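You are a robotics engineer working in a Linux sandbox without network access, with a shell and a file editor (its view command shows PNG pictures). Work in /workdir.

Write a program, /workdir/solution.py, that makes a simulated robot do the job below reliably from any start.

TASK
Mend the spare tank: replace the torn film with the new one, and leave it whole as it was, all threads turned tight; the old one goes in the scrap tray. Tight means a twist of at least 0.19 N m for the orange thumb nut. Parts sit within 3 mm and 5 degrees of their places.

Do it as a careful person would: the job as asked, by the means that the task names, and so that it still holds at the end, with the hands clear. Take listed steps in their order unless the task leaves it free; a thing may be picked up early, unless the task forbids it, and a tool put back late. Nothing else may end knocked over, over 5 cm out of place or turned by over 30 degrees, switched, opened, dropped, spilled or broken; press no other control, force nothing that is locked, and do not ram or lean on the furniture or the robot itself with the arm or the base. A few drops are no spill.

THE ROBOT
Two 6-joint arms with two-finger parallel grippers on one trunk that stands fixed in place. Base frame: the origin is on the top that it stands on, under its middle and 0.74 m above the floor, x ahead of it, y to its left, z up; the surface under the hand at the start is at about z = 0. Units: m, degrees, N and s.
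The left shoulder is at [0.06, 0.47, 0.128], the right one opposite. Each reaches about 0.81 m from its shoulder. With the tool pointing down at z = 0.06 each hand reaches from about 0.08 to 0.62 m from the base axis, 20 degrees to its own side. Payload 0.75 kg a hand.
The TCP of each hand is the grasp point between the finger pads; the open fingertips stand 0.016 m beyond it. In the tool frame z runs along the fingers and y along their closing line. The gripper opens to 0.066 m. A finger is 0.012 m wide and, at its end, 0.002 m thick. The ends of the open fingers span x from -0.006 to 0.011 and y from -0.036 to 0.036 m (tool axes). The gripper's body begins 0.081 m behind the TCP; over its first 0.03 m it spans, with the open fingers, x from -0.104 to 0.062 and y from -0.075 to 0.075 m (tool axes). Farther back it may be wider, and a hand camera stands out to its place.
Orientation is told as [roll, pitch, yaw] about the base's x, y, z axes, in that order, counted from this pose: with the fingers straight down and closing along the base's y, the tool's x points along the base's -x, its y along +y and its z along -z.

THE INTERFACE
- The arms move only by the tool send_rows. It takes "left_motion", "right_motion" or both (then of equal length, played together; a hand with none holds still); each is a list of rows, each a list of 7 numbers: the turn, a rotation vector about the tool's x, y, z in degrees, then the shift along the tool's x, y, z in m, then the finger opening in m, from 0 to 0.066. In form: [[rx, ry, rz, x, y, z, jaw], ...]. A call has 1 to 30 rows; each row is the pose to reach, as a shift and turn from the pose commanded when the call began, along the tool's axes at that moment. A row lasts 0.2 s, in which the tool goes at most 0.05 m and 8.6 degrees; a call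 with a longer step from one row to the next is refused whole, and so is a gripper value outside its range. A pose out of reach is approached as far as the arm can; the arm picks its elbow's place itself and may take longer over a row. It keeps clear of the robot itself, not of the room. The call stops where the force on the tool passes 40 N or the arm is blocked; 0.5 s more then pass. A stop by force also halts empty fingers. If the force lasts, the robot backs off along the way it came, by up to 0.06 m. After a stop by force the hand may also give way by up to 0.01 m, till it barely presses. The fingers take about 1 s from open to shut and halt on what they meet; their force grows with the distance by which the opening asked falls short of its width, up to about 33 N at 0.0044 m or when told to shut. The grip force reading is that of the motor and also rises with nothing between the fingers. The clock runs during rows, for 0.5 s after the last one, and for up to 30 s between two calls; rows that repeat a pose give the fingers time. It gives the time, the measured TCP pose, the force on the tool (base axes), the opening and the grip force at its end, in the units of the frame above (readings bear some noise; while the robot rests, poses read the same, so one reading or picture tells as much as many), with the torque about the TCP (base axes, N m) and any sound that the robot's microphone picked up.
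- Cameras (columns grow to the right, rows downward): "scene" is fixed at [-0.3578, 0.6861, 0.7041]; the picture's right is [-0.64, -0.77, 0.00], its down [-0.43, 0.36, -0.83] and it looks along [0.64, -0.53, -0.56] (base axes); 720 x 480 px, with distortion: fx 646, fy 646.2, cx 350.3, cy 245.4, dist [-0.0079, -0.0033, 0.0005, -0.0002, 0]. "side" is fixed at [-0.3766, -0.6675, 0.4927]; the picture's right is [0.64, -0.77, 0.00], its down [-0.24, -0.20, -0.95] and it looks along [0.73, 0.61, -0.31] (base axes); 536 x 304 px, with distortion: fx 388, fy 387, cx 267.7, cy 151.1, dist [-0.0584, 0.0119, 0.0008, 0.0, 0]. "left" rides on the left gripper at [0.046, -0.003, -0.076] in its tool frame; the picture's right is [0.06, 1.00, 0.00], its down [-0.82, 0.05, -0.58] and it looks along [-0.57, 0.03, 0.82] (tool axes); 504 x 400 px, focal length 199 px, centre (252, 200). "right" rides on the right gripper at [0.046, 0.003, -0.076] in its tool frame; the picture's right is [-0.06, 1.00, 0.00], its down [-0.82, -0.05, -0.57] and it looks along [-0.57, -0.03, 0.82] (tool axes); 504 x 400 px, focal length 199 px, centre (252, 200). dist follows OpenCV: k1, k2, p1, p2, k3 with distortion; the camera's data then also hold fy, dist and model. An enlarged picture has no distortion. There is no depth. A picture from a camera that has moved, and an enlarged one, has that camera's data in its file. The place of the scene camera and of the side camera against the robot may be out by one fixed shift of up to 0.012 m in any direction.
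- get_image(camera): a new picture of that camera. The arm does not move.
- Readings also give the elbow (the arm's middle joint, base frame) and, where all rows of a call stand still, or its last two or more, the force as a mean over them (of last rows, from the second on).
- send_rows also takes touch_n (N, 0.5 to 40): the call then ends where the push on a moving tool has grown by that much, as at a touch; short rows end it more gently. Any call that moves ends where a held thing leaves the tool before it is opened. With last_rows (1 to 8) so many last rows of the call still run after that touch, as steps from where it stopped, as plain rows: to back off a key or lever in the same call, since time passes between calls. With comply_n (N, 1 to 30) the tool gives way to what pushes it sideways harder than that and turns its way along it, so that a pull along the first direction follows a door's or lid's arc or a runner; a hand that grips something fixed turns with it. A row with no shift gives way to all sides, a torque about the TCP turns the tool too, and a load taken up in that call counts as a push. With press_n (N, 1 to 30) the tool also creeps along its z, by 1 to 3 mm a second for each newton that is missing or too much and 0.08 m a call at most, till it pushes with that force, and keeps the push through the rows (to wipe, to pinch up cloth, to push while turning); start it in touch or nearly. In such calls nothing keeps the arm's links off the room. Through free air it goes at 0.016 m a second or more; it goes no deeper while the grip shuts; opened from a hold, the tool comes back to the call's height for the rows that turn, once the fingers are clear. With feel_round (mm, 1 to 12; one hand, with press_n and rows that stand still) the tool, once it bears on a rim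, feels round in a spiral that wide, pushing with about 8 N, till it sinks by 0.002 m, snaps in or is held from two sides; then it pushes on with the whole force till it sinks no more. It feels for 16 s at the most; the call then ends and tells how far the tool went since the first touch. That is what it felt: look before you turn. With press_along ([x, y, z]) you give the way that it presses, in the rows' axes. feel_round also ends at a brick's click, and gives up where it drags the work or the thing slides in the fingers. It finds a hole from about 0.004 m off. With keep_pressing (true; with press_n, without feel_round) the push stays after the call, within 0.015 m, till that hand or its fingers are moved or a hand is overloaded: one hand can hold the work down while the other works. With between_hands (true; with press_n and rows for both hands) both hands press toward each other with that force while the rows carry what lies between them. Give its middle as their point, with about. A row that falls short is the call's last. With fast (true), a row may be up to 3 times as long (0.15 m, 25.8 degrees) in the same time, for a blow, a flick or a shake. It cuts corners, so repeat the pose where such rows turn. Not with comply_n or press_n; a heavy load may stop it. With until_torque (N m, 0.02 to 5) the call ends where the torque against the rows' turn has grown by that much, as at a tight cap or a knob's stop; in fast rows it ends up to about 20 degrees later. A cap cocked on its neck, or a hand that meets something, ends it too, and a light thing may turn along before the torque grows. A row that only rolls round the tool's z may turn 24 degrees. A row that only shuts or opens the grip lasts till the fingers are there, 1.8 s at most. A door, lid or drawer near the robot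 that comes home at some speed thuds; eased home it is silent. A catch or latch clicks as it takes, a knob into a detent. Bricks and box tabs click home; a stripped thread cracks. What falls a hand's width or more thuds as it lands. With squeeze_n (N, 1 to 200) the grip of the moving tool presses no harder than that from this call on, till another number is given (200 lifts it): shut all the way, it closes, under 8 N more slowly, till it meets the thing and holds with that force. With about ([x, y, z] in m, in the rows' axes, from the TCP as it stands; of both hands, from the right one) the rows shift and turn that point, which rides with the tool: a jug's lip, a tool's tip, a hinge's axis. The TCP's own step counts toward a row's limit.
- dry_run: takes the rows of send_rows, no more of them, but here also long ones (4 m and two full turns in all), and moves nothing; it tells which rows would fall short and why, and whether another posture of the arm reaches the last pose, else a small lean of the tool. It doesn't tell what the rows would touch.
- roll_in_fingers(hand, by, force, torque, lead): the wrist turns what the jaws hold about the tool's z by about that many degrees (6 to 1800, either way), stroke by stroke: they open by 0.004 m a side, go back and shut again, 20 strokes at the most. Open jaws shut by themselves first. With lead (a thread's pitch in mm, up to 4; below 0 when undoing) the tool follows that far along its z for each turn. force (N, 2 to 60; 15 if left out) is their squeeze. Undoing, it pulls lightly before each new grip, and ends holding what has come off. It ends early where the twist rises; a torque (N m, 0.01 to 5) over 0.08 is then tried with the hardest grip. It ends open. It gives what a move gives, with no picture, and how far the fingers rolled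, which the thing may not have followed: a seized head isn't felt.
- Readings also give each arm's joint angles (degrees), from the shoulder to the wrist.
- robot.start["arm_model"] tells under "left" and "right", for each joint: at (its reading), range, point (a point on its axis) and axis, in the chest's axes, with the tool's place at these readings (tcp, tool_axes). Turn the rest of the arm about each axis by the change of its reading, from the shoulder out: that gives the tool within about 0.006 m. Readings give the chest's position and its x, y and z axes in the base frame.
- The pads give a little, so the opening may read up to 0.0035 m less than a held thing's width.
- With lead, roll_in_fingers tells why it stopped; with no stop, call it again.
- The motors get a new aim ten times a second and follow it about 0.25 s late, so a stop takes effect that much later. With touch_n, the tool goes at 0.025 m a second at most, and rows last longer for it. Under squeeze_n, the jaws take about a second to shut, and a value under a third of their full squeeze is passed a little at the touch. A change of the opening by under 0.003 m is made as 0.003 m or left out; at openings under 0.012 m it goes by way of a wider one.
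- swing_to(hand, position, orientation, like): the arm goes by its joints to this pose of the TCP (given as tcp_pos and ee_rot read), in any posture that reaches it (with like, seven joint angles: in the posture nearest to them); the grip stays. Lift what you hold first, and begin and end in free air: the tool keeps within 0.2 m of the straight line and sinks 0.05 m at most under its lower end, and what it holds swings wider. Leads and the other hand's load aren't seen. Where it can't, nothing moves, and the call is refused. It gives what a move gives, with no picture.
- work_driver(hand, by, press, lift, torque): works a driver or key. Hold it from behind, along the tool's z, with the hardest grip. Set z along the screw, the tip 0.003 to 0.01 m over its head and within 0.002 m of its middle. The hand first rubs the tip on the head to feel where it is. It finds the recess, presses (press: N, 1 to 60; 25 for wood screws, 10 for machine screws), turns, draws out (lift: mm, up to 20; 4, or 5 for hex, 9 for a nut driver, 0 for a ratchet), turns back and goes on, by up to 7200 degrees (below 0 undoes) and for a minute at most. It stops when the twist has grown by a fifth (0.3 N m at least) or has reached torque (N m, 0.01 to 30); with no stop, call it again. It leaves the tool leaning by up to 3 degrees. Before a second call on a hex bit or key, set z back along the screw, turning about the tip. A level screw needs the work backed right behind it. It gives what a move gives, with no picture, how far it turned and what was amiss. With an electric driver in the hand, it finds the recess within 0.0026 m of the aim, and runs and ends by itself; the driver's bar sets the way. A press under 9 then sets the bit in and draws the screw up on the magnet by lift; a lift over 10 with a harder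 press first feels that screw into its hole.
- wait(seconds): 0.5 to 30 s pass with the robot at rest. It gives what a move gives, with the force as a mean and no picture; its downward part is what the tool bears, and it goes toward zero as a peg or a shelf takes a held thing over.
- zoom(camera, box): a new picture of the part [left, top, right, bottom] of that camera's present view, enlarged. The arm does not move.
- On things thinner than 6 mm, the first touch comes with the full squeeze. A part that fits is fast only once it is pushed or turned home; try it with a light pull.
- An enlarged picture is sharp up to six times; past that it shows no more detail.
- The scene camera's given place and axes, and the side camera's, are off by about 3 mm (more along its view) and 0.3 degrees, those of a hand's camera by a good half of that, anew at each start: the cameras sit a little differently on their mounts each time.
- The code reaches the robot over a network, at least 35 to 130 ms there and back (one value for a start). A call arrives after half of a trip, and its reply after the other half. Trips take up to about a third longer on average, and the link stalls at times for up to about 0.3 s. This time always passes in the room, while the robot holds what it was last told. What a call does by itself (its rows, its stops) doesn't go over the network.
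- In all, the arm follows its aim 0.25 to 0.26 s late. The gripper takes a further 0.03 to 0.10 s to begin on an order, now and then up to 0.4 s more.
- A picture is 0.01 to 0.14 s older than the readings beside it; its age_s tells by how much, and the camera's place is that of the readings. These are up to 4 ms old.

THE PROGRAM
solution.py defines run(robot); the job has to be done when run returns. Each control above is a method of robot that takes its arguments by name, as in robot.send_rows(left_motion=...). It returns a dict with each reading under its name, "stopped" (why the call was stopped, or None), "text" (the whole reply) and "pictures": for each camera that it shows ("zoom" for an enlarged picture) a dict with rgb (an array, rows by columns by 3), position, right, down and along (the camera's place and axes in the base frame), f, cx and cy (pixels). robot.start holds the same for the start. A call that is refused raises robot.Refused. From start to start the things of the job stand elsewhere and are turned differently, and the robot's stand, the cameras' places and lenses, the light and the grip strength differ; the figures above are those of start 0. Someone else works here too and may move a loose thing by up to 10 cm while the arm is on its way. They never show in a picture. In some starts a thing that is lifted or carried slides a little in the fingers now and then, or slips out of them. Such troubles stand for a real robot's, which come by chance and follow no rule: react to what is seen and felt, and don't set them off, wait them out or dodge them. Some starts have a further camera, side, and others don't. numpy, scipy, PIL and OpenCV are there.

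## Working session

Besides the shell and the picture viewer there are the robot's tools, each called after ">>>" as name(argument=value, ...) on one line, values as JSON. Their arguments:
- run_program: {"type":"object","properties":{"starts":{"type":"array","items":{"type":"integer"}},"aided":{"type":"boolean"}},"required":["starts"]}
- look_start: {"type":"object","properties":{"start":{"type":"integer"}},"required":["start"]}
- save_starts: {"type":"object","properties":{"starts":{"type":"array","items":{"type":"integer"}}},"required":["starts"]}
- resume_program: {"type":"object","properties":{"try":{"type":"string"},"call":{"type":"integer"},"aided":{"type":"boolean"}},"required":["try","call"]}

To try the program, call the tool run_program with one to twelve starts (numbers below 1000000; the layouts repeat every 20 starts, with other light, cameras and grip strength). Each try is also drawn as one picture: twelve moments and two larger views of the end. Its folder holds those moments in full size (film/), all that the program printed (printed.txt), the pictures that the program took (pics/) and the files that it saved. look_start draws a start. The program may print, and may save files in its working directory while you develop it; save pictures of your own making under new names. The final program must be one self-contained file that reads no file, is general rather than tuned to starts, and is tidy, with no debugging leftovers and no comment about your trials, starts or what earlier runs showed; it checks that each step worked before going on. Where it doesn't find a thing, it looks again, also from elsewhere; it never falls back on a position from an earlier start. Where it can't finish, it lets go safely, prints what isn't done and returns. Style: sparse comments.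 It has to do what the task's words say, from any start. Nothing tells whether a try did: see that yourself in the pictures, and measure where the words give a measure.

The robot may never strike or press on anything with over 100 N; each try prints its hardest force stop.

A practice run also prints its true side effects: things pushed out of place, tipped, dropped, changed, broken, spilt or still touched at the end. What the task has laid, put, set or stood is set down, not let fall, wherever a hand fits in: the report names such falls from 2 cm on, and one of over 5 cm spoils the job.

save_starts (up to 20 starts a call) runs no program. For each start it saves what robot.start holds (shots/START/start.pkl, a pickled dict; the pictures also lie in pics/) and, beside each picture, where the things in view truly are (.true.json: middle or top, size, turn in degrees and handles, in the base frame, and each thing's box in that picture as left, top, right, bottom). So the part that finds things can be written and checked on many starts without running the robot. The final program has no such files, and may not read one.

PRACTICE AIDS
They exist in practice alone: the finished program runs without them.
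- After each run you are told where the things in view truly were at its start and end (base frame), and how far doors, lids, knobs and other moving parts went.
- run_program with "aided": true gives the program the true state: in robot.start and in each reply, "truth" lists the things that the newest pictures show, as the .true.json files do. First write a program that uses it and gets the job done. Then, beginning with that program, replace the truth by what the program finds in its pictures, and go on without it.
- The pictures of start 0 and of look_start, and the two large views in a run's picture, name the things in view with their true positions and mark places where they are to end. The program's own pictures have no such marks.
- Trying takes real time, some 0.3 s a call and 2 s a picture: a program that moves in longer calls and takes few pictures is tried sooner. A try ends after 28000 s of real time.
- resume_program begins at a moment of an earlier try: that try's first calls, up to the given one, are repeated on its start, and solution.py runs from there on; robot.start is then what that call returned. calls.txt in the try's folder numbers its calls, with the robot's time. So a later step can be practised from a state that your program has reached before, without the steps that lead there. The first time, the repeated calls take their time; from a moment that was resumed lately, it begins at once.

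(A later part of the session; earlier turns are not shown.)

```bash
cd /workdir; cat dev/job.py
```

```text
# ---------------------------------------------------------------- handling

STUD_TOP, NUT_FREE, NUT_HOME = 0.048, 0.0407, 0.035
CLOSE_UP = (168, 70, 336, 233)
LEAN, CRAMPED = 37, 3.0


def holes(part):
    return np.zeros((1, 3)) if part.shape is NUT else STUDS


def toppled(part):
    return part.shape is NUT and tilt_of(part.T) > 15


def regrips(part):
    """The holds on a thing, each with the pose to set it down in; a leaning hand turns a toppled nut upward."""
    if not toppled(part):
        return [(hold, np.eye(4)) for hold in GRIPS[part.shape].holds]
    tilt, found = tilt_of(part.T), []
    headings = np.degrees(np.arctan2(part.T[1, 2], part.T[0, 2])) + np.arange(0, 360, 30 if tilt > 165 else 360)
    for heading, lean, yaw in product(headings, (LEAN, LEAN / 2, 0), (0, 180)):
        frame = flat(*apply(part.T, KNOB), heading)
        tool = frame @ pose(rotation=turn(y=lean)) @ down(0, 0, 0.011, yaw)
        tool = raised(tool, max(0.0, part.lowest() + 0.002 - apply(tool, blades(0.04))[:, 2].min()))
        by = min(tilt, lean + LEAN) * (tilt - lean - LEAN < 108)
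        rest = Part(part.name, NUT, pose(rotation=turn(y=-by)) @ inv(frame) @ part.T)
        found.append((inv(part.T) @ tool, raised(rest.T, -rest.lowest())))
    return found


class Planner(Bench):
    """Chooses arms, holds and places."""

    def __init__(self, robot):
        super().__init__(robot)
        self.missed, self.blocked, self.reserved = [], [], []

    def on_studs(self, part):
        at = apply(inv(self.plate.T) @ part.T, holes(part))
        apart = np.linalg.norm(at[:, None, :2] - STUDS[:, :2], axis=2).min(1)
        return apart.max() < 0.004 and at[:, 2].min() < STUD_TOP - 0.001

    def strain(self, arm, part, tool):
        """How awkward a pose of the hand on a thing is: 0 with ample room, infinite where it cannot be."""
        margin = min(0.04, self.room.ease(arm, [tool, hover(tool)]))
        if margin < 0:
            return np.inf
        near = [(p.shape, inv(p.T) @ tool) for p in self.others(part) if norm((p.T - tool)[:3, 3]) < 0.3]
        body = min(shape.gap(apply(T, BODY)) for shape, T in near + [(GROUND, tool)])
        if body < 0.006:
            return np.inf
        fingers = min((shape.gap(apply(T, blades(GRIPS[part.shape].jaw))) for shape, T in near), default=1)
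        misses = sum(norm((T - tool)[:3, 3]) < 0.015 and abs(T[:3, 1] @ tool[:3, 1]) > 0.93 for T in self.missed)
        return ((1 - min(margin / 0.04, body / 0.018)) ** 2 + ramp(fingers, 0.004, 0) + 2.5 * abs(tool[2, 1])
                + CRAMPED * (misses + (fingers < 0.0005)))

    def best_goal(self, arm, part, hold, goals):
        def cost(tool):
            return self.strain(arm, part, tool) - 0.5 * arm.spare(tool) + abs(arm.swing(part.T @ hold, tool)) / 4000

        return min(((cost(goal @ hold), goal) for goal in goals), key=SCORE)

    def easiest(self, part, goals, arms):
        """The easiest way to take a thing to one of the goals: its strain, the arm and the hold."""
        return min(((self.strain(arm, part, part.T @ hold) + self.best_goal(arm, part, hold, goals)[0], arm, hold)
                    for arm, hold in product(arms, GRIPS[part.shape].holds)), key=SCORE)

    def places(self, part):
        """Free places near the tank, the nearest to the thing first; it looks round for more as long as it is asked."""
        taken = [(p.shape, p.T) for p in self.others(part)]
        taken += [(KEEP_CLEAR, self.stops.T), *self.blocked, *self.reserved]
        for _ in chain([None], self.lookouts(part.T)):
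            for margin in (0.035, 0.022):
                # The gasket, which is wider, is laid on the rim.
                points = self.room.places(GASKET if part.shape is RIM else part.shape, taken, margin)
                points = points[np.linalg.norm(points - self.stops.T[:3, 3], axis=1) < 0.42]
                for point in points[np.argsort(np.linalg.norm(points - part.T[:3, 3], axis=1))][::3]:
                    yield pose(point, self.stops.T[:3, :3])

    def handy(self, part, T, arms):
        """Whether one of the arms could well fetch the thing from a pose."""
        ways = regrips(Part(part.name, part.shape, T))
        least = min(tilt_of(rest) for _, rest in ways)
        return any(self.strain(arm, part, T @ hold) < (0.2 if least else 0.01)
                   for arm in arms for hold, rest in ways if tilt_of(rest) < least + 5)

    def place_for(self, part, arms):
        for place in self.places(part):
            if self.handy(part, place, arms):
                return place
        raise Failure(f'there is no room for the {part.name}')

    def place_in_hand(self, arm, part, hold, rest, arms):
        """A free place where the arm can set the thing down with this hold, and one of the arms can fetch it."""
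        for place in self.places(part):
            goals = [place @ flat(0, 0, 0, yaw) @ rest for yaw in range(0, 360, 45 if part.shape is NUT else 180)]
            goals = [T for T in goals if self.strain(arm, part, T @ hold) < 0.2 and self.handy(part, T, arms)]
            if goals:
                return self.best_goal(arm, part, hold, goals)[1]
        raise Failure(f'there is no room for the {part.name}')


class Hands(Planner):
    """Takes, carries and places things."""

    def lower(self, arm, goal, slack=0.003):
        """Go down feeling the way; tells whether the tool came within `slack` of the goal's height."""
        touch, left = 5, arm.T[2, 3] - goal[2, 3]
        for _ in range(5):
            stopped = arm.move(goal, step=0.004, touch_n=touch)
            self.check(arm, None)
            before, left = left, arm.T[2, 3] - goal[2, 3]
            stuck = before - left < 0.0007
            if left < (0.003 if stopped else 0.001) or stuck and (left < slack or touch > 5):
                break
            # The joints' friction can feel like a light touch.
            touch = 12 if stuck else touch
        return left < slack

    def close_in(self, arm, part, hold):
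        """Bring the open fingers to just above a hold on a thing, looking again on the way."""
        self.use(arm)
        self.travel(arm, hover(part.T @ hold), GRIPS[part.shape].jaw)
        self.disturb()
        for _ in range(4):
            if part in self.loose:
                part.loosen((8, 8, 0, 0, 0, 3))
            if not (self.sight(arm, part, least=0.52) if part in self.loose else self.sight(arm, *self.tank)):
                raise Failure(f'the {part.name} is not where it was')
            near = part.T @ hold @ pose((0, 0, -0.026))
            if arm.miss(near) < 0.0015:
                break
            self.check(arm, arm.settle(near, 0.001, step=0.015))

    def approach(self, arm, part, hold):
        try:
            self.close_in(arm, part, hold)
            if not self.lower(arm, part.T @ hold):
                raise Failure(f'the fingers do not get round the {part.name}')
        except Failure:
            self.missed.append(part.T @ hold)
            raise
        if arm.miss(part.T @ hold) > 0.0012:
            arm.move(part.T @ hold)

    def slide(self, arm, height):
        """Move the held part along the studs to a height; the thick rim jams unless it is levelled on the way."""
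        part = arm.held
        stride, touch = 0.008 if part is self.rim else 0.06, 8
        at = inv(self.plate.T) @ part.T
        line = flat(*at[:2, 3], 0, yaw_of(at)) if part.shape is NUT else flat(0, 0, 0, 180 * round(yaw_of(at) / 180))
        passed = [arm.T[2, 3]]
        for _ in range(12):
            z = np.clip(height, part.T[2, 3] - stride, part.T[2, 3] + stride)
            if arm.move(self.plate.T @ raised(line, z) @ inv(arm.hold), step=0.003, touch_n=touch):
                stride, touch = min(stride, 0.015), min(touch + 3, 20)
            self.check(arm, None)
            self.disturb()
            self.sight(arm, part, *self.tank)
            if abs(part.T[2, 3] - height) < 0.003:
                return
            passed.append(arm.T[2, 3])
            if len(passed) > 3 and abs(passed[-1] - passed[-4]) < 0.002:
                break
        raise Failure(f'the {part.name} sticks on the studs')

    def detach(self, part):
        if part in self.tank:
            self.tank.remove(part)
            self.loose.append(part)

    def take(self, arm, part, hold):
        arm.grip(0.0)
        if abs(arm.opening - GRIPS[part.shape].width) > 0.003:
            self.missed.append(arm.T)
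            raise Failure(f'the fingers missed the {part.name}')
        # The shut fingers square and centre what they hold.
        error = inv(arm.T) @ part.T @ hold
        arm.held, arm.hold = part, pose(error[:3, 3] * (1, 0, 1), rotmat(rotvec(error[:3, :3]) * (1, 1, 0))) @ inv(hold)
        self.detach(part)
        if self.on_studs(part):
            self.slide(arm, STUD_TOP + 0.009)
        else:
            self.check(arm, arm.move(raised(arm.T, 0.02), step=0.004))
            self.sight(arm, part)

    def release(self, arm):
        part, arm.held = arm.held, None
        arm.grip(GRIPS[part.shape].jaw)
        self.check(arm, arm.move(raised(arm.T, 0.035), step=0.012))

    def set_down(self, arm, base, goal):
        part = arm.held
        if base is not self.table:
            self.travel(arm, raised(hover(base.T @ goal @ inv(arm.hold)), 0.02) @ flat(0.05, 0))
            base.loosen((8, 8, 0, 0, 0, 3))
            if not self.sight(arm, base, least=0.42):
                self.find(base)
            goal = flat(*base.T[:2, 3], 0, yaw_of(base.T)) @ goal
        self.travel(arm, hover(goal @ inv(arm.hold)))
        self.sight(arm, part)
        tool = goal @ inv(arm.hold)
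        # The readings of a leaning hand are less sure.
        doubt = 0.015 * norm(tool[:2, 2])
        self.check(arm, arm.settle(raised(tool, 0.012 + doubt), 0.002, step=0.015))
        if not self.lower(arm, raised(tool, -0.003 - doubt), 0.008 + 2 * doubt):
            raise Failure(f'something is in the way of the {part.name}')
        self.release(arm)
        part.set(goal, LYING)
        if tilt_of(tool @ pose(rotation=DOWN)) > 15 or toppled(part):
            self.find(part)
        elif not self.sight(arm, part):
            raise Failure(f'the {part.name} is not where it was set down')

    def drag(self, nut):
        """Draw a nut out of a tight spot with the shut fingertips on its top."""
        points = apply(nut.T, NUT.edges[:, :3])
        upper = points[points[:, 2] > nut.lowest() + 0.003]
        peak = (*apply(nut.T, KNOB)[:2], points[:, 2].max())
        tops = [down(*peak, yaw) @ pose(rotation=turn(y=lean)) @ pose((0, 0, -0.016))
                for lean, yaw in product((0, 25, -25, 45), range(0, 360, 30))]
        strain, arm, top = min(((self.strain(arm, nut, top) + norm(top[:2, 2]), arm, top)
                                for arm, top in product(self.arms, tops)), key=SCORE)
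        if np.isinf(strain):
            raise Failure('a nut is out of reach')

        def cost(shift):
            gaps = [min(0.012, *(p.shape.gap(apply(inv(p.T), upper + shift * share)) for p in self.others(nut)))
                    for share in (0.2, 0.5, 1.0)]
            return 0.005 * self.strain(arm, nut, pose(shift) @ top) - sum(gaps)

        shift = pose(min((turn(z=angle) @ (0.035, 0, 0) for angle in range(0, 360, 20)), key=cost))
        hold = inv(nut.T) @ top
        L('DRAG', arm.side, strain, P6(top), P6(shift))
        self.close_in(arm, nut, hold)
        arm.grip(0.0)
        arm.move(raised(nut.T @ hold, 0.008))
        self.lower(arm, raised(nut.T @ hold, -0.007))
        pressed = raised(arm.T, -0.005)
        arm.follow([pressed] + arm.between(pressed, shift @ pressed, 0.004), free=False)
        self.rise(arm)
        self.find(nut)

    def relay(self, part, arms):
        """Move a thing that lies badly to a place from which one of the arms can go on with it."""
        ways = [(self.strain(arm, part, part.T @ hold), arm, hold, rest)
                for arm in self.arms for hold, rest in regrips(part)]
        strain, arm, hold, rest = min(ways, key=lambda way: way[0] + tilt_of(way[3]) / 75)
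        if part.shape is NUT and strain >= CRAMPED:
            return self.drag(part)
        if np.isinf(strain):
            raise Failure(f'the {part.name} is out of reach')
        goal = self.place_in_hand(arm, part, hold, rest, arms)
        L('RELAY', arm.side, strain, P6(part.T), P6(part.T @ hold), 'to', P6(goal), P6(goal @ hold), tilt_of(rest))
        self.approach(arm, part, hold)
        self.take(arm, part, hold)
        self.set_down(arm, self.table, goal)

    def carry(self, part, base, goal, put, arms):
        def goals():
            return [base.T @ goal @ flat(0, 0, 0, yaw) for yaw in SYMMETRY.get(part.shape, [0])]

        for _ in range(6):
            strain, arm, hold = (np.inf, None, None) if toppled(part) else self.easiest(part, goals(), arms)
            if strain < (CRAMPED if part.shape is NUT and not self.on_studs(part) else np.inf):
                break
            self.relay(part, arms)
        else:
            raise Failure(f'the {part.name} cannot be brought to lie well')
        L('CARRY', part.name, arm.side, strain, P6(part.T @ hold))
        if part.shape is NUT and self.on_studs(part):
            hold = self.unscrew(arm, part)
        else:
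            self.approach(arm, part, hold)
        self.take(arm, part, hold)
        put(arm, base, inv(base.T) @ self.best_goal(arm, part, inv(arm.hold), goals())[1])

    def bring(self, part, base, goal, put, arms=None):
        """Take a thing to a pose on a base, or with no pose to a free place, and fetch it again if it gets away."""
        arms = arms or self.arms
        for _ in range(12):
            place = self.place_for(part, arms[:1]) if goal is None else goal
            try:
                return self.carry(part, base, place, put, arms)
            except Failure as trouble:
                print(f'Trying again: {trouble}.')
                L('TROUBLE', trouble)
            if goal is None and any(arm.held and arm.opening > EMPTY for arm in self.arms):
                self.blocked.append((part.shape, place))
            for arm in self.arms:
                self.let_go(arm)
            if base is self.tray:
                self.find(base)
            self.recover(part)
        raise Failure(f'the {part.name} keeps getting away')

    def let_go(self, arm):
        """Empty the hand: what it still holds goes to a free place, or else straight down until it rests."""
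        part = arm.held
        if part and arm.opening > EMPTY and not self.on_studs(part):
            rest = pose(rotation=part.T[:3, :3]) if toppled(part) else np.eye(4)
            rest = raised(rest, -Part(part.name, part.shape, rest).lowest())
            with suppress(Failure):
                self.set_down(arm, self.table, self.place_in_hand(arm, part, inv(arm.hold), rest, [arm]))
        still_held, arm.held = arm.held and arm.opening > EMPTY, None
        if still_held:
            self.lower(arm, raised(arm.T, -part.lowest() - 0.003))
        if arm.jaw < 0.02:
            arm.grip(max(0.028, arm.opening + 0.012))
        self.rise(arm)

    def recover(self, part):
        if part in self.tank:
            arm = self.nearest(part.T)
            self.ready.clear()
            self.use(arm)
            if self.sight(arm, part):
                return
            self.detach(part)
        self.find(part)

    def look_past(self, arm, tool):
        """Look at the tank from above a pose, where the frame in the hand hides less of it."""
        for inward in (0.03 * np.sign(arm.hold[1, 3]), 0):
            above = tool @ flat(0.04, inward, -0.05)
            if self.room.ease(arm, [above], arm.load) > 0.02 and self.room.route(arm, above):
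                self.travel(arm, above)
                self.sight(arm, *self.tank)
                return

    def slip_on(self, arm, plate, goal):
        """Bring the held part's holes over their studs and let it down to the goal, a pose on the plate."""
        part = arm.held
        within, box = (0.0004, CLOSE_UP) if part.shape is NUT else (0.0007, None)

        def tool(z):
            return plate.T @ raised(goal, z - goal[2, 3]) @ inv(arm.hold)

        def offsets():
            self.sight(arm, part, *self.tank, box=box)
            L('OFFSET', (apply(part.T, holes(part)) - apply(self.plate.T @ goal, holes(part))).ravel().round(4) * 1000)
            return apply(part.T, holes(part)) - apply(plate.T @ goal, holes(part))

        def is_on():
            self.lower(arm, tool(NUT_FREE - 0.001))
            return offsets()[:, 2].max() + goal[2, 3] < STUD_TOP - 0.004

        for radius in (0.0008, 0.0012, 0.0018, 0.0025):
            if part.shape is not NUT:
                self.look_past(arm, tool(STUD_TOP))
            self.travel(arm, tool(STUD_TOP + 0.02) @ flat(-0.03, 0))
            self.check(arm, arm.settle(tool(STUD_TOP + 0.012) @ flat(-0.025, 0), 0.002))
            self.disturb()
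            if not self.sight(arm, part, *self.tank):
                self.ready.clear()
                raise Failure(f'the {part.name} and the studs are not seen together')
            self.sight(arm, part, *self.tank, box=box)
            for _ in range(5):
                self.check(arm, arm.settle(tool(STUD_TOP + 0.005), 0.0004, step=0.012))
                if np.abs(offsets()[:, :2]).max() < within:
                    break
            if is_on():
                break
            angles = np.linspace(0, 4 * np.pi, 24)
            radii = radius * np.sin(angles / 4) ** 2
            pressed = tool(STUD_TOP - 0.004)
            arm.follow([flat(r * np.cos(a), r * np.sin(a)) @ pressed for r, a in zip(radii, angles)], free=False)
            if is_on():
                break
        else:
            raise Failure(f'the {part.name} does not go over the studs')
        if part.shape is not NUT:
            self.slide(arm, goal[2, 3] + 0.001)
            self.lower(arm, tool(goal[2, 3] - 0.001))
        self.release(arm)
        part.set(plate.T @ goal, (0.7, 0.7, 2, 1, 1, 0.4))
        seen = self.sight(arm, part, *self.tank)
        heights = apply(part.T, holes(part))[:, 2] - goal[2, 3]
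        L('SEATED', seen, heights * 1000)
        if not seen or np.abs(heights).max() > 0.003:
            raise Failure(f'the {part.name} is not seated')
        self.loose.remove(part)
        self.tank.append(part)
        part.set(flat(*part.T[:2, 3], goal[2, 3], yaw_of(part.T)), SEATED)

    def strokes(self, arm, nut):
        """The lowest yaw and the width of the widest clear turn of the hand on a nut."""
        yaws = arm.heading(nut.T) + np.arange(-160, 161, 5)
        gaps = self.room.clearance([down(*nut.T[:2, 3], 0.054, yaw) for yaw in yaws])
        for least in (0.012, 0.008, 0.005, 0.002):
            clear = np.flatnonzero(gaps > least)
            run = max(np.split(clear, np.flatnonzero(np.diff(clear) > 1) + 1), key=len)
            width = min(240, 5 * (len(run) - 1))
            if width >= 80:
                return yaws[run].mean() - width / 2, width
        raise Failure('there is no room to turn a nut')

    def gauge(self, arm, nut):
        """The height of a nut on its stud."""
        nut.loosen((0.3, 0.3, 2, 0, 0, 0))
        if not self.sight(arm, nut, box=CLOSE_UP):
            raise Failure('the nut is not on its stud')
        L('NUT height', nut.T[2, 3])
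        return nut.T[2, 3]

    def unscrew(self, arm, nut):
        """Turn a nut until its thread is free; gives the hold in which the open fingers then stand round it."""
        low, width = self.strokes(arm, nut)
        nut.T = flat(*nut.T[:3, 3])
        hold = down(0, 0, 0.019, low)
        self.approach(arm, nut, hold)
        height = 0.0
        for _ in range(5):
            turns = 1000 * (NUT_FREE - nut.T[2, 3]) + 1.0
            for _ in range(int(np.ceil(turns * 360 / (width - 12)))):
                self.check(arm, arm.spin(nut.T @ hold, [(width, 0.0), (-width, 0.034)]))
                nut.T[2, 3] = min(NUT_FREE, nut.T[2, 3] + (width - 12) / 360e3)
            before, height = height, self.gauge(arm, nut)
            if height > NUT_FREE - (0.002 if height - before < 0.0004 else 0.0005):
                return hold
        raise Failure('a nut does not come loose')

    def tighten(self, arm, start):
        """Turn a snug nut on in small steps; tells whether it bore a twist well above what counts as tight."""
        self.check(arm, arm.spin(start, [(-2, 0.0)]))
        twists = []
        for _ in range(17):
            self.check(arm, arm.send([(flat(0, 0, 0, 4), 0.0)] * 2))
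            twists.append(arm.torque)
            if len(twists) > 1 and np.mean(twists[-2:]) > 0.34:
                break
        L('TWISTS', twists)
        arm.grip(0.034)
        return np.convolve(twists, (0.5, 0.5)).max() > 0.3

    def screw_on(self, arm, plate, goal):
        nut = arm.held
        self.slip_on(arm, plate, goal)
        low, width = self.strokes(arm, nut)
        nut.T = flat(*nut.T[:3, 3])
        hold = down(0, 0, 0.019, low + width)

        def go_back():
            by = -arm.swing(nut.T @ hold, arm.T)
            self.check(arm, arm.spin(nut.T @ flat(0, 0, 0, -by) @ hold, [(by, 0.034)]))
            return by

        self.approach(arm, nut, hold)
        for stroke in range(int(14 * 360 / width)):
            pace = 9 if nut.T[2, 3] < NUT_HOME + 0.0004 + width / 360e3 else 23.5
            snug = arm.spin(nut.T @ hold, [(-width, 0.0)], pace, until_torque=0.13)
            nut.T[2, 3] = max(NUT_HOME, nut.T[2, 3] - max(0, go_back() - 12) / 360e3)
            if snug or stroke % 4 == 3:
                self.gauge(arm, nut)
            if snug and nut.T[2, 3] < NUT_HOME + 0.0015:
                if self.tighten(arm, nut.T @ hold):
                    return self.rise(arm)
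                go_back()
        raise Failure('a nut does not get tight')


# ---------------------------------------------------------------- the job


class Job(Hands):
    def steps(self):
        return [('finding the parts', self.prepare),
                ('taking the nuts off', self.nuts_off),
                ('taking the rim off', lambda: self.bring(self.rim, self.table, None, self.set_down)),
                ('taking the gasket off', lambda: self.bring(self.gasket, self.rim, flat(0, 0, 0.02), self.set_down)),
                ('scrapping the torn film', lambda: self.bring(self.old, self.tray, flat(0, 0, 0.004), self.set_down)),
                ('laying the new film', lambda: self.stack(self.new, 0.008)),
                ('putting the gasket back', lambda: self.stack(self.gasket, 0.012)),
                ('putting the rim back', lambda: self.stack(self.rim, 0.015)),
                ('tightening the nuts', self.nuts_on),
                ('clearing the hands', self.clear)]

    def prepare(self):
        self.survey()
        self.find(self.tray)
        self.find(self.new)

    def nuts_off(self):
        self.reserved.append((GASKET, self.place_for(self.rim, self.arms[:1])))
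        for nut in sorted(self.nuts, key=lambda nut: self.nearest(nut.T).sign):
            self.bring(nut, self.table, None, self.set_down, [self.nearest(nut.T)])
        self.reserved.clear()

    def stack(self, layer, height):
        self.bring(layer, self.plate, flat(0, 0, height), self.slip_on)

    def nuts_on(self):
        for nut, (x, y, _) in sorted(zip(self.nuts, STUDS), key=lambda pair: -pair[1][1]):
            self.bring(nut, self.plate, flat(x, y, NUT_FREE), self.screw_on, [self.nearest(self.plate.T @ flat(x, y))])

    def clear(self):
        for arm in self.arms:
            self.park(arm)


def run(robot):
    job = Job(robot)
    steps = job.steps()
    for done, (name, step) in enumerate(steps):
        L('STEP', name)
        try:
            step()
        except Exception as trouble:
            L('GAVE UP', traceback.format_exc())
            for action, arm in product((job.let_go, job.park), job.arms):
                with suppress(Failure, robot.Refused):
                    action(arm)
            print(f'Stopped: {trouble}. Not done: {", ".join(name for name, _ in steps[done:])}.')
            return
    print('The tank is mended and the torn film lies in the scrap tray.')
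```

View /workdir/runs/034_start420/film.png

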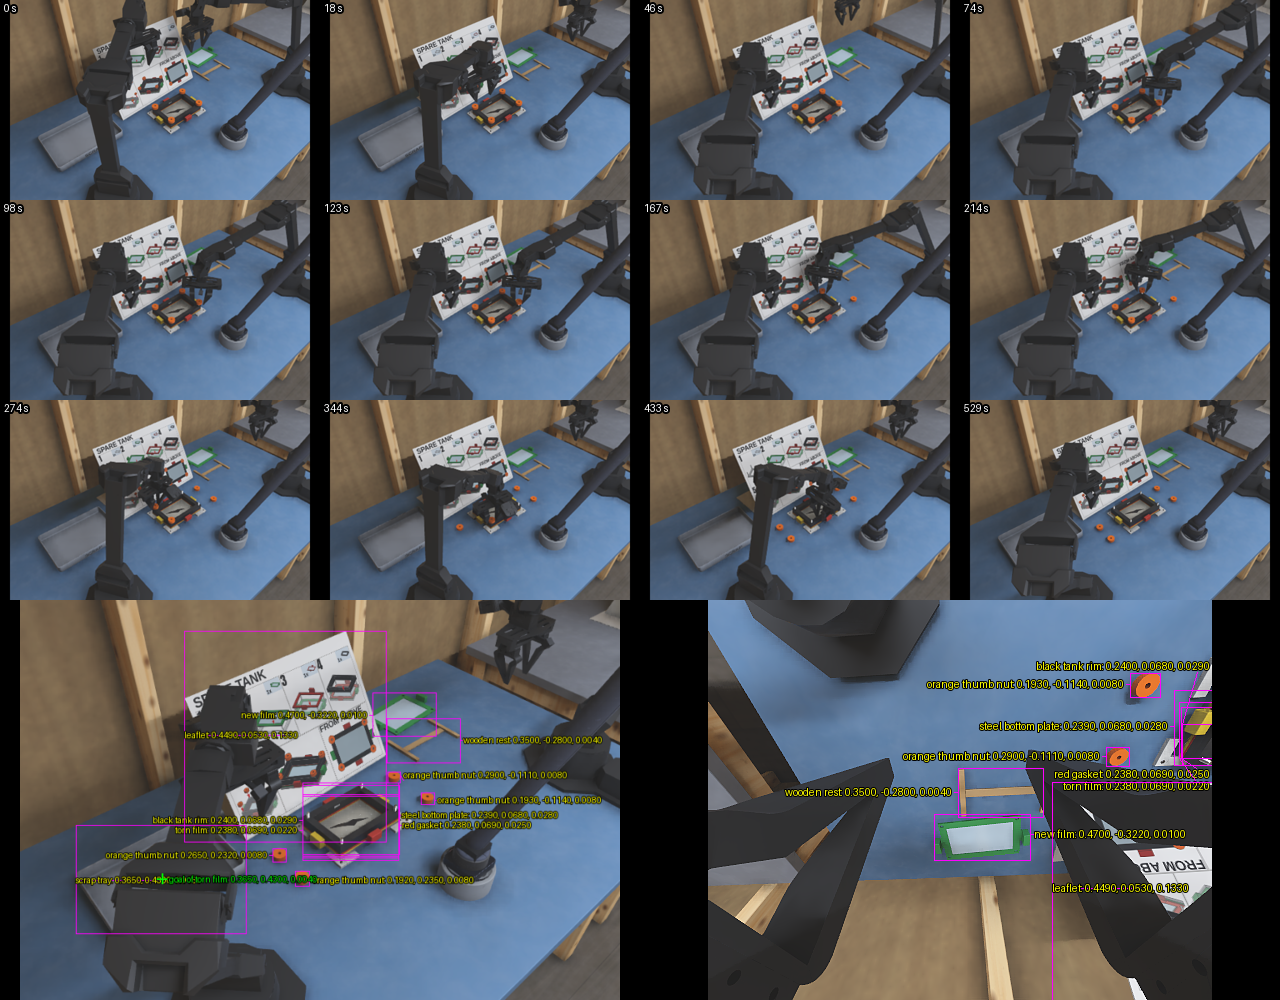

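```bash
cd /workdir; cat dev/arm.py dev/room.py
```

```text
# ---------------------------------------------------------------- the arms

JOINTS = [0, 1, 3, 4, 5, 6]
WIDE = 0.066
DEAD_BAND = np.array([0.3, 0.66, 0.36, 0.1, 0.03, 0.24])
SCATTER = np.array([0.08, 0.09, 0.12, 0.11, 0.16, 0.11])
DROOP = np.array([0, 150, 150, 0, 0, 0])


class Chain:
    """An arm's kinematics in the base frame; joint angles in degrees."""

    def __init__(self, model, chest):
        self.at = np.array(model['at'])[JOINTS]
        self.range = np.array(model['range'])[JOINTS]
        self.points = apply(chest, np.array(model['point'])[JOINTS])
        self.axes = unit(np.array(model['axis'])[JOINTS]) @ chest[:3, :3].T
        self.tool = chest @ pose(model['tcp'], Rotation.from_matrix(np.array(model['tool_axes']).T).as_matrix())

    def forward(self, q):
        T, axes, points = np.eye(4), [], []
        for R, axis, point in zip(rotmat(self.axes * (q - self.at)[:, None]), self.axes, self.points):
            axes.append(T[:3, :3] @ axis)
            points.append(apply(T, point))
            T = T @ pose(point - R @ point, R)
        T = T @ self.tool
        return T, np.c_[np.cross(axes, T[:3, 3] - np.array(points)) * np.pi / 180, axes].T

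    def inverse(self, goal, q):
        q = np.array(q, float)
        for _ in range(40):
            T, J = self.forward(q)
            error = np.r_[goal[:3, 3] - T[:3, 3], rotvec(goal[:3, :3] @ T[:3, :3].T)]
            step = np.linalg.lstsq(J, error, rcond=None)[0]
            q += step / max(1.0, np.abs(step).max() / 15)
            if np.abs(step).max() < 1e-3:
                break
        return q


class Arm:
    """One arm. Each joint droops, and trails its command by a dead band, which every motion here takes up first.

    A Kalman filter follows what is left of the joints' sag and the commanded pose, which cannot be read.
    """

    def __init__(self, robot, side):
        self.robot, self.side = robot, side
        start = robot.start
        chest = pose(start['chest position'], Rotation.from_matrix(np.array(start['chest axes']).T).as_matrix())
        self.chain = Chain(start['arm_model'][side], chest)
        self.bias, self.cov = np.eye(4), np.diag([25.0] * 3 + [9.0] * 3)
        self.held, self.hold, self.calibrated = None, np.eye(4), False
        self.sag, self.way, self.filter = np.zeros(6), np.zeros(6), np.eye(12) * 0.05
        self.read(start)
        self.anchor(self.aim(self.q), 0.004, 0.7)
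        self.jaw = min(self.opening, WIDE)
        self.sign = sign = 1 if side == 'left' else -1
        axes = [[0.0595 * sign, 0.9982, 0], [-0.8165, 0.0487 * sign, -0.575], [-0.574, 0.034 * sign, 0.818]]
        self.mount = pose((0.046, -0.003 * sign, -0.076), Rotation.from_matrix(np.transpose(axes)).as_matrix())

    @property
    def T(self):
        """Where the tool is: its readings, with the offset that its camera last found."""
        return self.offset(self.raw, self.bias)

    @property
    def load(self):
        return self.held and (self.held.shape, self.hold)

    def offset(self, T, bias):
        """The pose shifted and turned on the spot by a bias, which swings round with the shoulder."""
        H = flat(0, 0, 0, self.heading(T))
        bias = H @ bias @ inv(H)
        return pose(T[:3, 3] + bias[:3, 3], bias[:3, :3] @ T[:3, :3])

    def read(self, reply):
        self.raw = pose(reply[self.side + '_tcp_pos'], turn(*reply[self.side + '_ee_rot']) @ DOWN)
        self.q = self.chain.inverse(self.raw, np.array(reply[self.side + '_joint angles'])[JOINTS])
        self.opening = reply[self.side + '_opening']
        self.torque = reply[self.side + '_wrist_torque'][2]
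        if self.held:
            self.held.T = self.T @ self.hold

    def correct(self, motion):
        T, H = motion @ self.T, flat(0, 0, 0, self.heading(self.raw))
        self.bias = inv(H) @ pose(T[:3, 3] - self.raw[:3, 3], T[:3, :3] @ self.raw[:3, :3].T) @ H
        if self.held:
            self.held.T = T @ self.hold

    def heading(self, T):
        x, y = T[:2, 3] - self.chain.points[0, :2]
        return np.degrees(np.arctan2(y, x))

    def twist(self, T):
        """The wrist's turn from the middle of its range."""
        return wrap(tool_yaw(T) - self.heading(T))

    def spare(self, T):
        """How far the pose is (m) from the ends of the arm's reach, of the wrist's bend and turn, and of its side."""
        shoulder, elbow, wrist = self.chain.points[[1, 2, 4]]
        out = apply(T @ inv(self.chain.tool), wrist) - shoulder
        upper, fore, span, level = norm(elbow - shoulder), norm(wrist - elbow), norm(out), norm(out[:2])
        corner = np.arccos(np.clip((fore ** 2 + span ** 2 - upper ** 2) / (2 * fore * span), -1, 1))
        slope = np.arctan2(out[2], level) - corner
        bend = np.degrees(np.arccos(np.clip(np.r_[unit(out[:2]) * np.cos(slope), np.sin(slope)] @ T[:3, 2], -1, 1)))
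        near, twist = min(level, norm(T[:2, 3] - shoulder[:2])), abs(self.twist(T))
        own_side = max(T[0, 3] - 0.03, self.sign * T[1, 3] + 0.04)
        return min(upper + fore - span, near - 0.16, own_side, (bend - 25) / 300, (122 - bend) / 300,
                   (172 - twist) / 1000)

    def swing(self, A, B):
        """The change of yaw from A to B, the way that the wrist can go."""
        return self.heading(B) + self.twist(B) - self.heading(A) - self.twist(A)

    def blend(self, A, B, share):
        spin = self.swing(A, B)
        lean = rotvec(A[:3, :3].T @ turn(z=-spin) @ B[:3, :3])
        return pose(A[:3, 3] + (B - A)[:3, 3] * share, turn(z=spin * share) @ A[:3, :3] @ rotmat(lean * share))

    def between(self, A, B, step, angle=5.5):
        """Poses from A (left out) to B that slow down at the end."""
        turning = abs(self.swing(A, B)) + np.degrees(norm((B - A)[:3, 2]))
        steps = np.r_[np.ones(int(max(norm((B - A)[:3, 3]) / step, turning / angle) + 0.1)), 0.55, 0.25, 0.1]
        return [self.blend(A, B, share) for share in np.cumsum(steps) / steps.sum()]

    def joints(self, T, near):
        return self.chain.inverse(self.offset(T, pose(-self.bias[:3, 3], self.bias[:3, :3].T)), near)

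    def aim(self, q):
        return self.chain.forward(q + self.way * DEAD_BAND + DROOP * self.chain.forward(q)[1][2] + self.sag)[0]

    def anchor(self, command, metres, degrees):
        self.command = command
        self.filter = block_diag(self.filter[:6, :6], np.eye(3) * metres ** 2, np.eye(3) * degrees ** 2)

    def learn(self, wanted, travel):
        change = np.eye(12)
        change[6:9, 9:] = np.radians(np.cross(travel, np.eye(3)))
        P = change @ self.filter @ change.T + np.diag([0.002 + 0.05 * norm(travel)] * 6 + [0] * 6)
        H = np.c_[-np.eye(6), np.linalg.inv(self.chain.forward(self.q)[1])]
        gain = P @ H.T @ np.linalg.inv(H @ P @ H.T + np.diag(SCATTER ** 2 + (self.way == 0)))
        x = gain @ np.clip(self.q - wanted, -2, 2)
        self.sag, self.filter = self.sag + x[:6], P - gain @ H @ P
        self.command = pose(self.command[:3, 3] + x[6:9], rotmat(x[9:]) @ self.command[:3, :3])

    def send(self, rows, **options):
        """Play rows, each a pose relative to the commanded one and an opening; gives why they were stopped."""
        before, self.jaw = self.raw, rows[-1][1]
        numbers = [[float(v) for v in (*rotvec(T[:3, :3]), *T[:3, 3], jaw)] for T, jaw in rows]
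        reply = self.robot.send_rows(**{self.side + '_motion': numbers}, **options)
        self.read(reply)
        travel, turned = norm(self.raw[:3, 3] - before[:3, 3]), abs(wrap(tool_yaw(self.raw) - tool_yaw(before)))
        leaned = norm(self.raw[:3, 2] - before[:3, 2]) ** 2
        self.cov = self.cov + np.diag([0.02 + 40 * travel + 0.01 * turned + 40 * leaned] * 3
                                      + [2 * travel + 0.002 * turned + 4 * leaned] * 3)
        stopped = reply['stopped'] or ('out of reach' if 'out of reach' in reply['text'] else None)
        if stopped:
            self.anchor(self.aim(self.q), 0.004, 0.7)
        else:
            self.command = self.command @ pose(numbers[-1][3:6], rotmat(numbers[-1][:3]))
        return stopped

    def follow(self, path, jaw=None, free=True, **options):
        """Go through the poses, one a row; gives why the motion was stopped, or None."""
        jaw = self.jaw if jaw is None else jaw
        for first in range(0, len(path), 30):
            origin, q, last, rows = self.command, self.q, self.q.copy(), []
            for T in path[first:first + 30]:
                q = self.joints(T, q)
                moves = np.abs(q - last) > 0.03
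                self.way[moves], last[moves] = np.sign(q - last)[moves], q[moves]
                rows.append((inv(origin) @ self.aim(q), jaw))
            stopped = self.send(rows, **options)
            if stopped:
                return stopped
            if free and first + 30 >= len(path):
                self.learn(q, self.command[:3, 3] - origin[:3, 3])
        return None

    def move(self, goal, jaw=None, step=0.03, **options):
        return self.follow(self.between(self.T, goal, step), jaw, **options)

    def miss(self, goal):
        """How far the tool is from the goal; a degree counts as 0.002 m."""
        return max(norm(goal[:3, 3] - self.T[:3, 3]), 0.002 * norm(rotvec(goal[:3, :3].T @ self.T[:3, :3])))

    def settle(self, goal, within, jaw=None, step=0.03):
        """Move through free air until the readings agree with the goal."""
        for _ in range(4):
            stopped = self.move(goal, jaw, step)
            if stopped or self.miss(goal) < within:
                return stopped
        return None

    def grip(self, jaw):
        return self.send([(np.eye(4), jaw)] * 2)

    def spin(self, start, steps, pace=23.5, **options):
        """Wrist turns from a pose, anticlockwise as seen from above: [(degrees, opening), ...]."""
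        self.way[:] = 0
        origin = inv(self.command) @ self.aim(self.joints(start, self.q))
        rows, at, jaw = [], 0.0, None
        for by, opening in steps:
            n = int(np.ceil(abs(by) / pace))
            rows += [(origin @ flat(0, 0, 0, -at - by * k / n), opening) for k in range(opening == jaw, n + 1)]
            at, jaw = at + by, opening
        return self.send(rows, **options)

    def picture(self, box=None):
        if box is None:
            view = View(self.robot.get_image(camera=self.side)['pictures'][self.side])
        else:
            view = View(self.robot.zoom(camera=self.side, box=[int(v) for v in box])['pictures']['zoom'])
        camera = self.T @ self.mount
        view.eye, view.axes = camera[:3, 3], camera[:3, :3].T
        return view

    def look(self, box=None):
        view = self.picture(box)
        hide_fingers(view, self.T, self.opening)
        return view

    def calibrate(self):
        """Find how the camera sits on its mount, from the open fingertips in its picture."""
        fingers = Part('fingers', self.opening, self.T, (3, 3, 3, 0.2, 0.2, 0.2))
        fit = Fit([self.picture((140, 110, 364, 288))], [fingers], (5, 3, 1, 1), edges=finger_edges)
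        self.calibrated = fit.share(fingers) > 0.7
        if self.calibrated:
            self.mount = inv(self.T) @ inv(fit.motion(0)) @ self.T @ self.mount


class Camera:
    """A fixed camera, whose given place is corrected against the tank."""
    held = None

    def __init__(self, robot, name):
        self.robot, self.name, self.motion = robot, name, np.eye(4)
        self.first = View(robot.start['pictures'][name])
        self.T, self.cov = pose(self.first.eye), np.diag([100.0] * 3 + [0.16] * 3)

    def correct(self, motion):
        self.motion = motion @ self.motion

    def look(self):
        view = View(self.robot.get_image(camera=self.name)['pictures'][self.name])
        view.move(self.motion)
        return view


# ---------------------------------------------------------------- room to move


def ring(low, high, z):
    """Points round a level rectangle."""
    xs, ys = (np.linspace(a, b, 2 + int((b - a) / 0.025)) for a, b in zip(low[:2], high[:2]))
    return np.array([(x, y, z) for x in xs for y in ys if x in xs[[0, -1]] or y in ys[[0, -1]]])


BODY = np.vstack([ring((-x0, -y), (x1, y), z) for x0, x1, y, z in (
    (0.03, 0.03, 0.056, -0.05), (0.025, 0.025, 0.075, -0.07), (0, 0.062, 0.013, -0.065), (0, 0.062, 0.013, -0.1),
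    (0.104, 0, 0.032, -0.09), (0.104, 0, 0.032, -0.13), (0.035, 0.035, 0.035, -0.2))])
GRIPPER = np.vstack([BODY, ring((-0.007, -0.022), (0.011, 0.022), 0.016)])


def blades(opening):
    """Points on the ends of both fingers."""
    return np.array([(x, side * (opening / 2 + y), 0.016 - h) for h in (0, 0.008, 0.016, 0.028) for side in (-1, 1)
                     for x in np.linspace(-0.003 - 0.37 * h, 0.009 + 0.21 * h, 4) for y in (0, 0.002 + 0.42 * h)])


# The robot's own camera pole and arm bases, as capsules: two ends and a radius.
CAPSULES = [((0.004, 0, 0.09), (-0.18, 0, 0.6), 0.019),
            ((0, 0, 0), (0, 0, 0.075), 0.036), ((0, 0, 0), (0, 0, 0.025), 0.055),
            *(((0.06, y, 0), (0.06, y, 0.15), 0.07) for y in (-0.47, 0.47)),
            *(((0.06, y, 0), (-0.09, y, 0), 0.085) for y in (-0.47, 0.47))]
PLAN = level_grid((0.3, 0.0), (0.55, 0.75))


class Room:
    """What stands higher than the hands travel, and where the table is bare."""

    def __init__(self):
        self.leaflet, self.wall = None, np.inf
        self.bare = np.zeros(PLAN.shape[:2], np.uint8)

    def add_table(self, view):
        bare = np.uint8(cv2.blur(view.colour_at(PLAN, TABLE), (3, 3)) > 0.5)
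        self.bare |= cv2.erode(bare, np.ones((3, 3), np.uint8))

    def on_table(self, shape, T):
        """Whether bare table has been seen round a thing."""
        around = np.linalg.norm(PLAN[..., :2] - T[:2, 3], axis=2) < norm(shape.bounds()[1][:2]) + 0.1
        return self.bare[around].sum() > 100

    def clearance(self, poses, load=None):
        """For each pose, how near (m) the gripper and its load (a shape and its pose in the tool) come to anything."""
        points = GRIPPER
        if load:
            low, high = load[0].bounds()
            points = np.vstack([points, apply(load[1], ring(low, high, 0)), apply(load[1], ring(low, high, high[2]))])
        poses = np.asarray(poses)
        P = np.einsum('mij,nj->mni', poses[:, :3, :3], points) + poses[:, None, :3, 3]
        gaps = [self.wall - P[..., 0]]
        for a, b, radius in CAPSULES:
            along, Q = np.subtract(b, a), P - a
            share = np.clip(Q @ along / (along @ along), 0, 1)
            gaps.append(np.linalg.norm(Q - share[..., None] * along, axis=-1) - radius)
        if self.leaflet:
            Q, (low, high) = apply(inv(self.leaflet.T), P), LEAFLET.bounds()
            top = apply(self.leaflet.T, high)[2]
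            gaps.append(np.max([Q[..., 2], np.abs(Q[..., 1]) - high[1], P[..., 2] - top], axis=0))
        return np.min(gaps, axis=(0, 2))

    def ease(self, arm, poses, load=None):
        """The least margin (m) that these poses leave, in room and in reach."""
        return min(self.clearance(poses, load).min(), *(arm.spare(T) for T in poses))

    def route(self, arm, goal):
        """The poses to pass on a short, clear way to the goal; None if there is none."""
        way = self.leg(arm, arm.T, goal)
        for (x, y), T in product(((0.18, 0.22), (-0.1, 0.2)), (arm.T, goal)):
            stop = pose((x, arm.sign * y, max(arm.T[2, 3], goal[2, 3])), T[:3, :3])
            there = not way and self.ease(arm, [stop], arm.load) > 0.01 and self.leg(arm, arm.T, stop)
            onward = there and self.leg(arm, stop, goal)
            if onward:
                return there + onward
        return way

    def leg(self, arm, start, goal):
        """The shortest clear way with one bend, or over the top."""
        wanted = min(0.03, self.clearance([start, goal], arm.load).min() - 0.002)
        reach = min(0.01, arm.spare(start), arm.spare(goal)) - 0.005
        ways = [[goal]]
        for share in (0.5, 0.0, 1.0):
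            half = arm.blend(start, goal, share)
            for dx, dy in np.mgrid[-0.24:0.25:0.04, -0.24:0.25:0.04].reshape(2, -1).T:
                via = pose((start[:3, 3] + goal[:3, 3]) / 2 + (dx, dy, 0), half[:3, :3])
                ways.append([via, goal])
        ways += [[raised(start, h - start[2, 3]), raised(goal, h - goal[2, 3]), goal] for h in (0.2, 0.3)]
        ways.sort(key=lambda way: np.linalg.norm(np.diff([T[:3, 3] for T in [start] + way], axis=0), axis=1).sum()
                  + 0.01 * len(way))
        best, margin = None, min(0.005, wanted)
        for way in ways:
            poses = [T for A, B in zip([start] + way, way) for T in arm.between(A, B, 0.02, 10)]
            if all(arm.spare(T) > reach for T in poses):
                gap = self.clearance(poses, arm.load).min()
                if gap >= wanted:
                    return way
                if gap > margin:
                    best, margin = way, gap
        return best

    def places(self, shape, taken, margin):
        """Points on the bare table with room for the shape, beside the (shape, pose) bodies that have theirs."""
        bare = self.bare.copy()
        for other, T in taken:
            corners = (apply(T, ring(*other.bounds(), 0))[:, :2] - PLAN[0, 0, :2]) / CELL
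            cv2.fillConvexPoly(bare, cv2.convexHull(np.int32(np.round(corners))), 0)
        size = 2 * np.int32((shape.bounds()[1][1::-1] + margin) / CELL) + 1
        return PLAN[::2, ::2][cv2.erode(bare, np.ones(size, np.uint8), borderValue=0)[::2, ::2] > 0]
```

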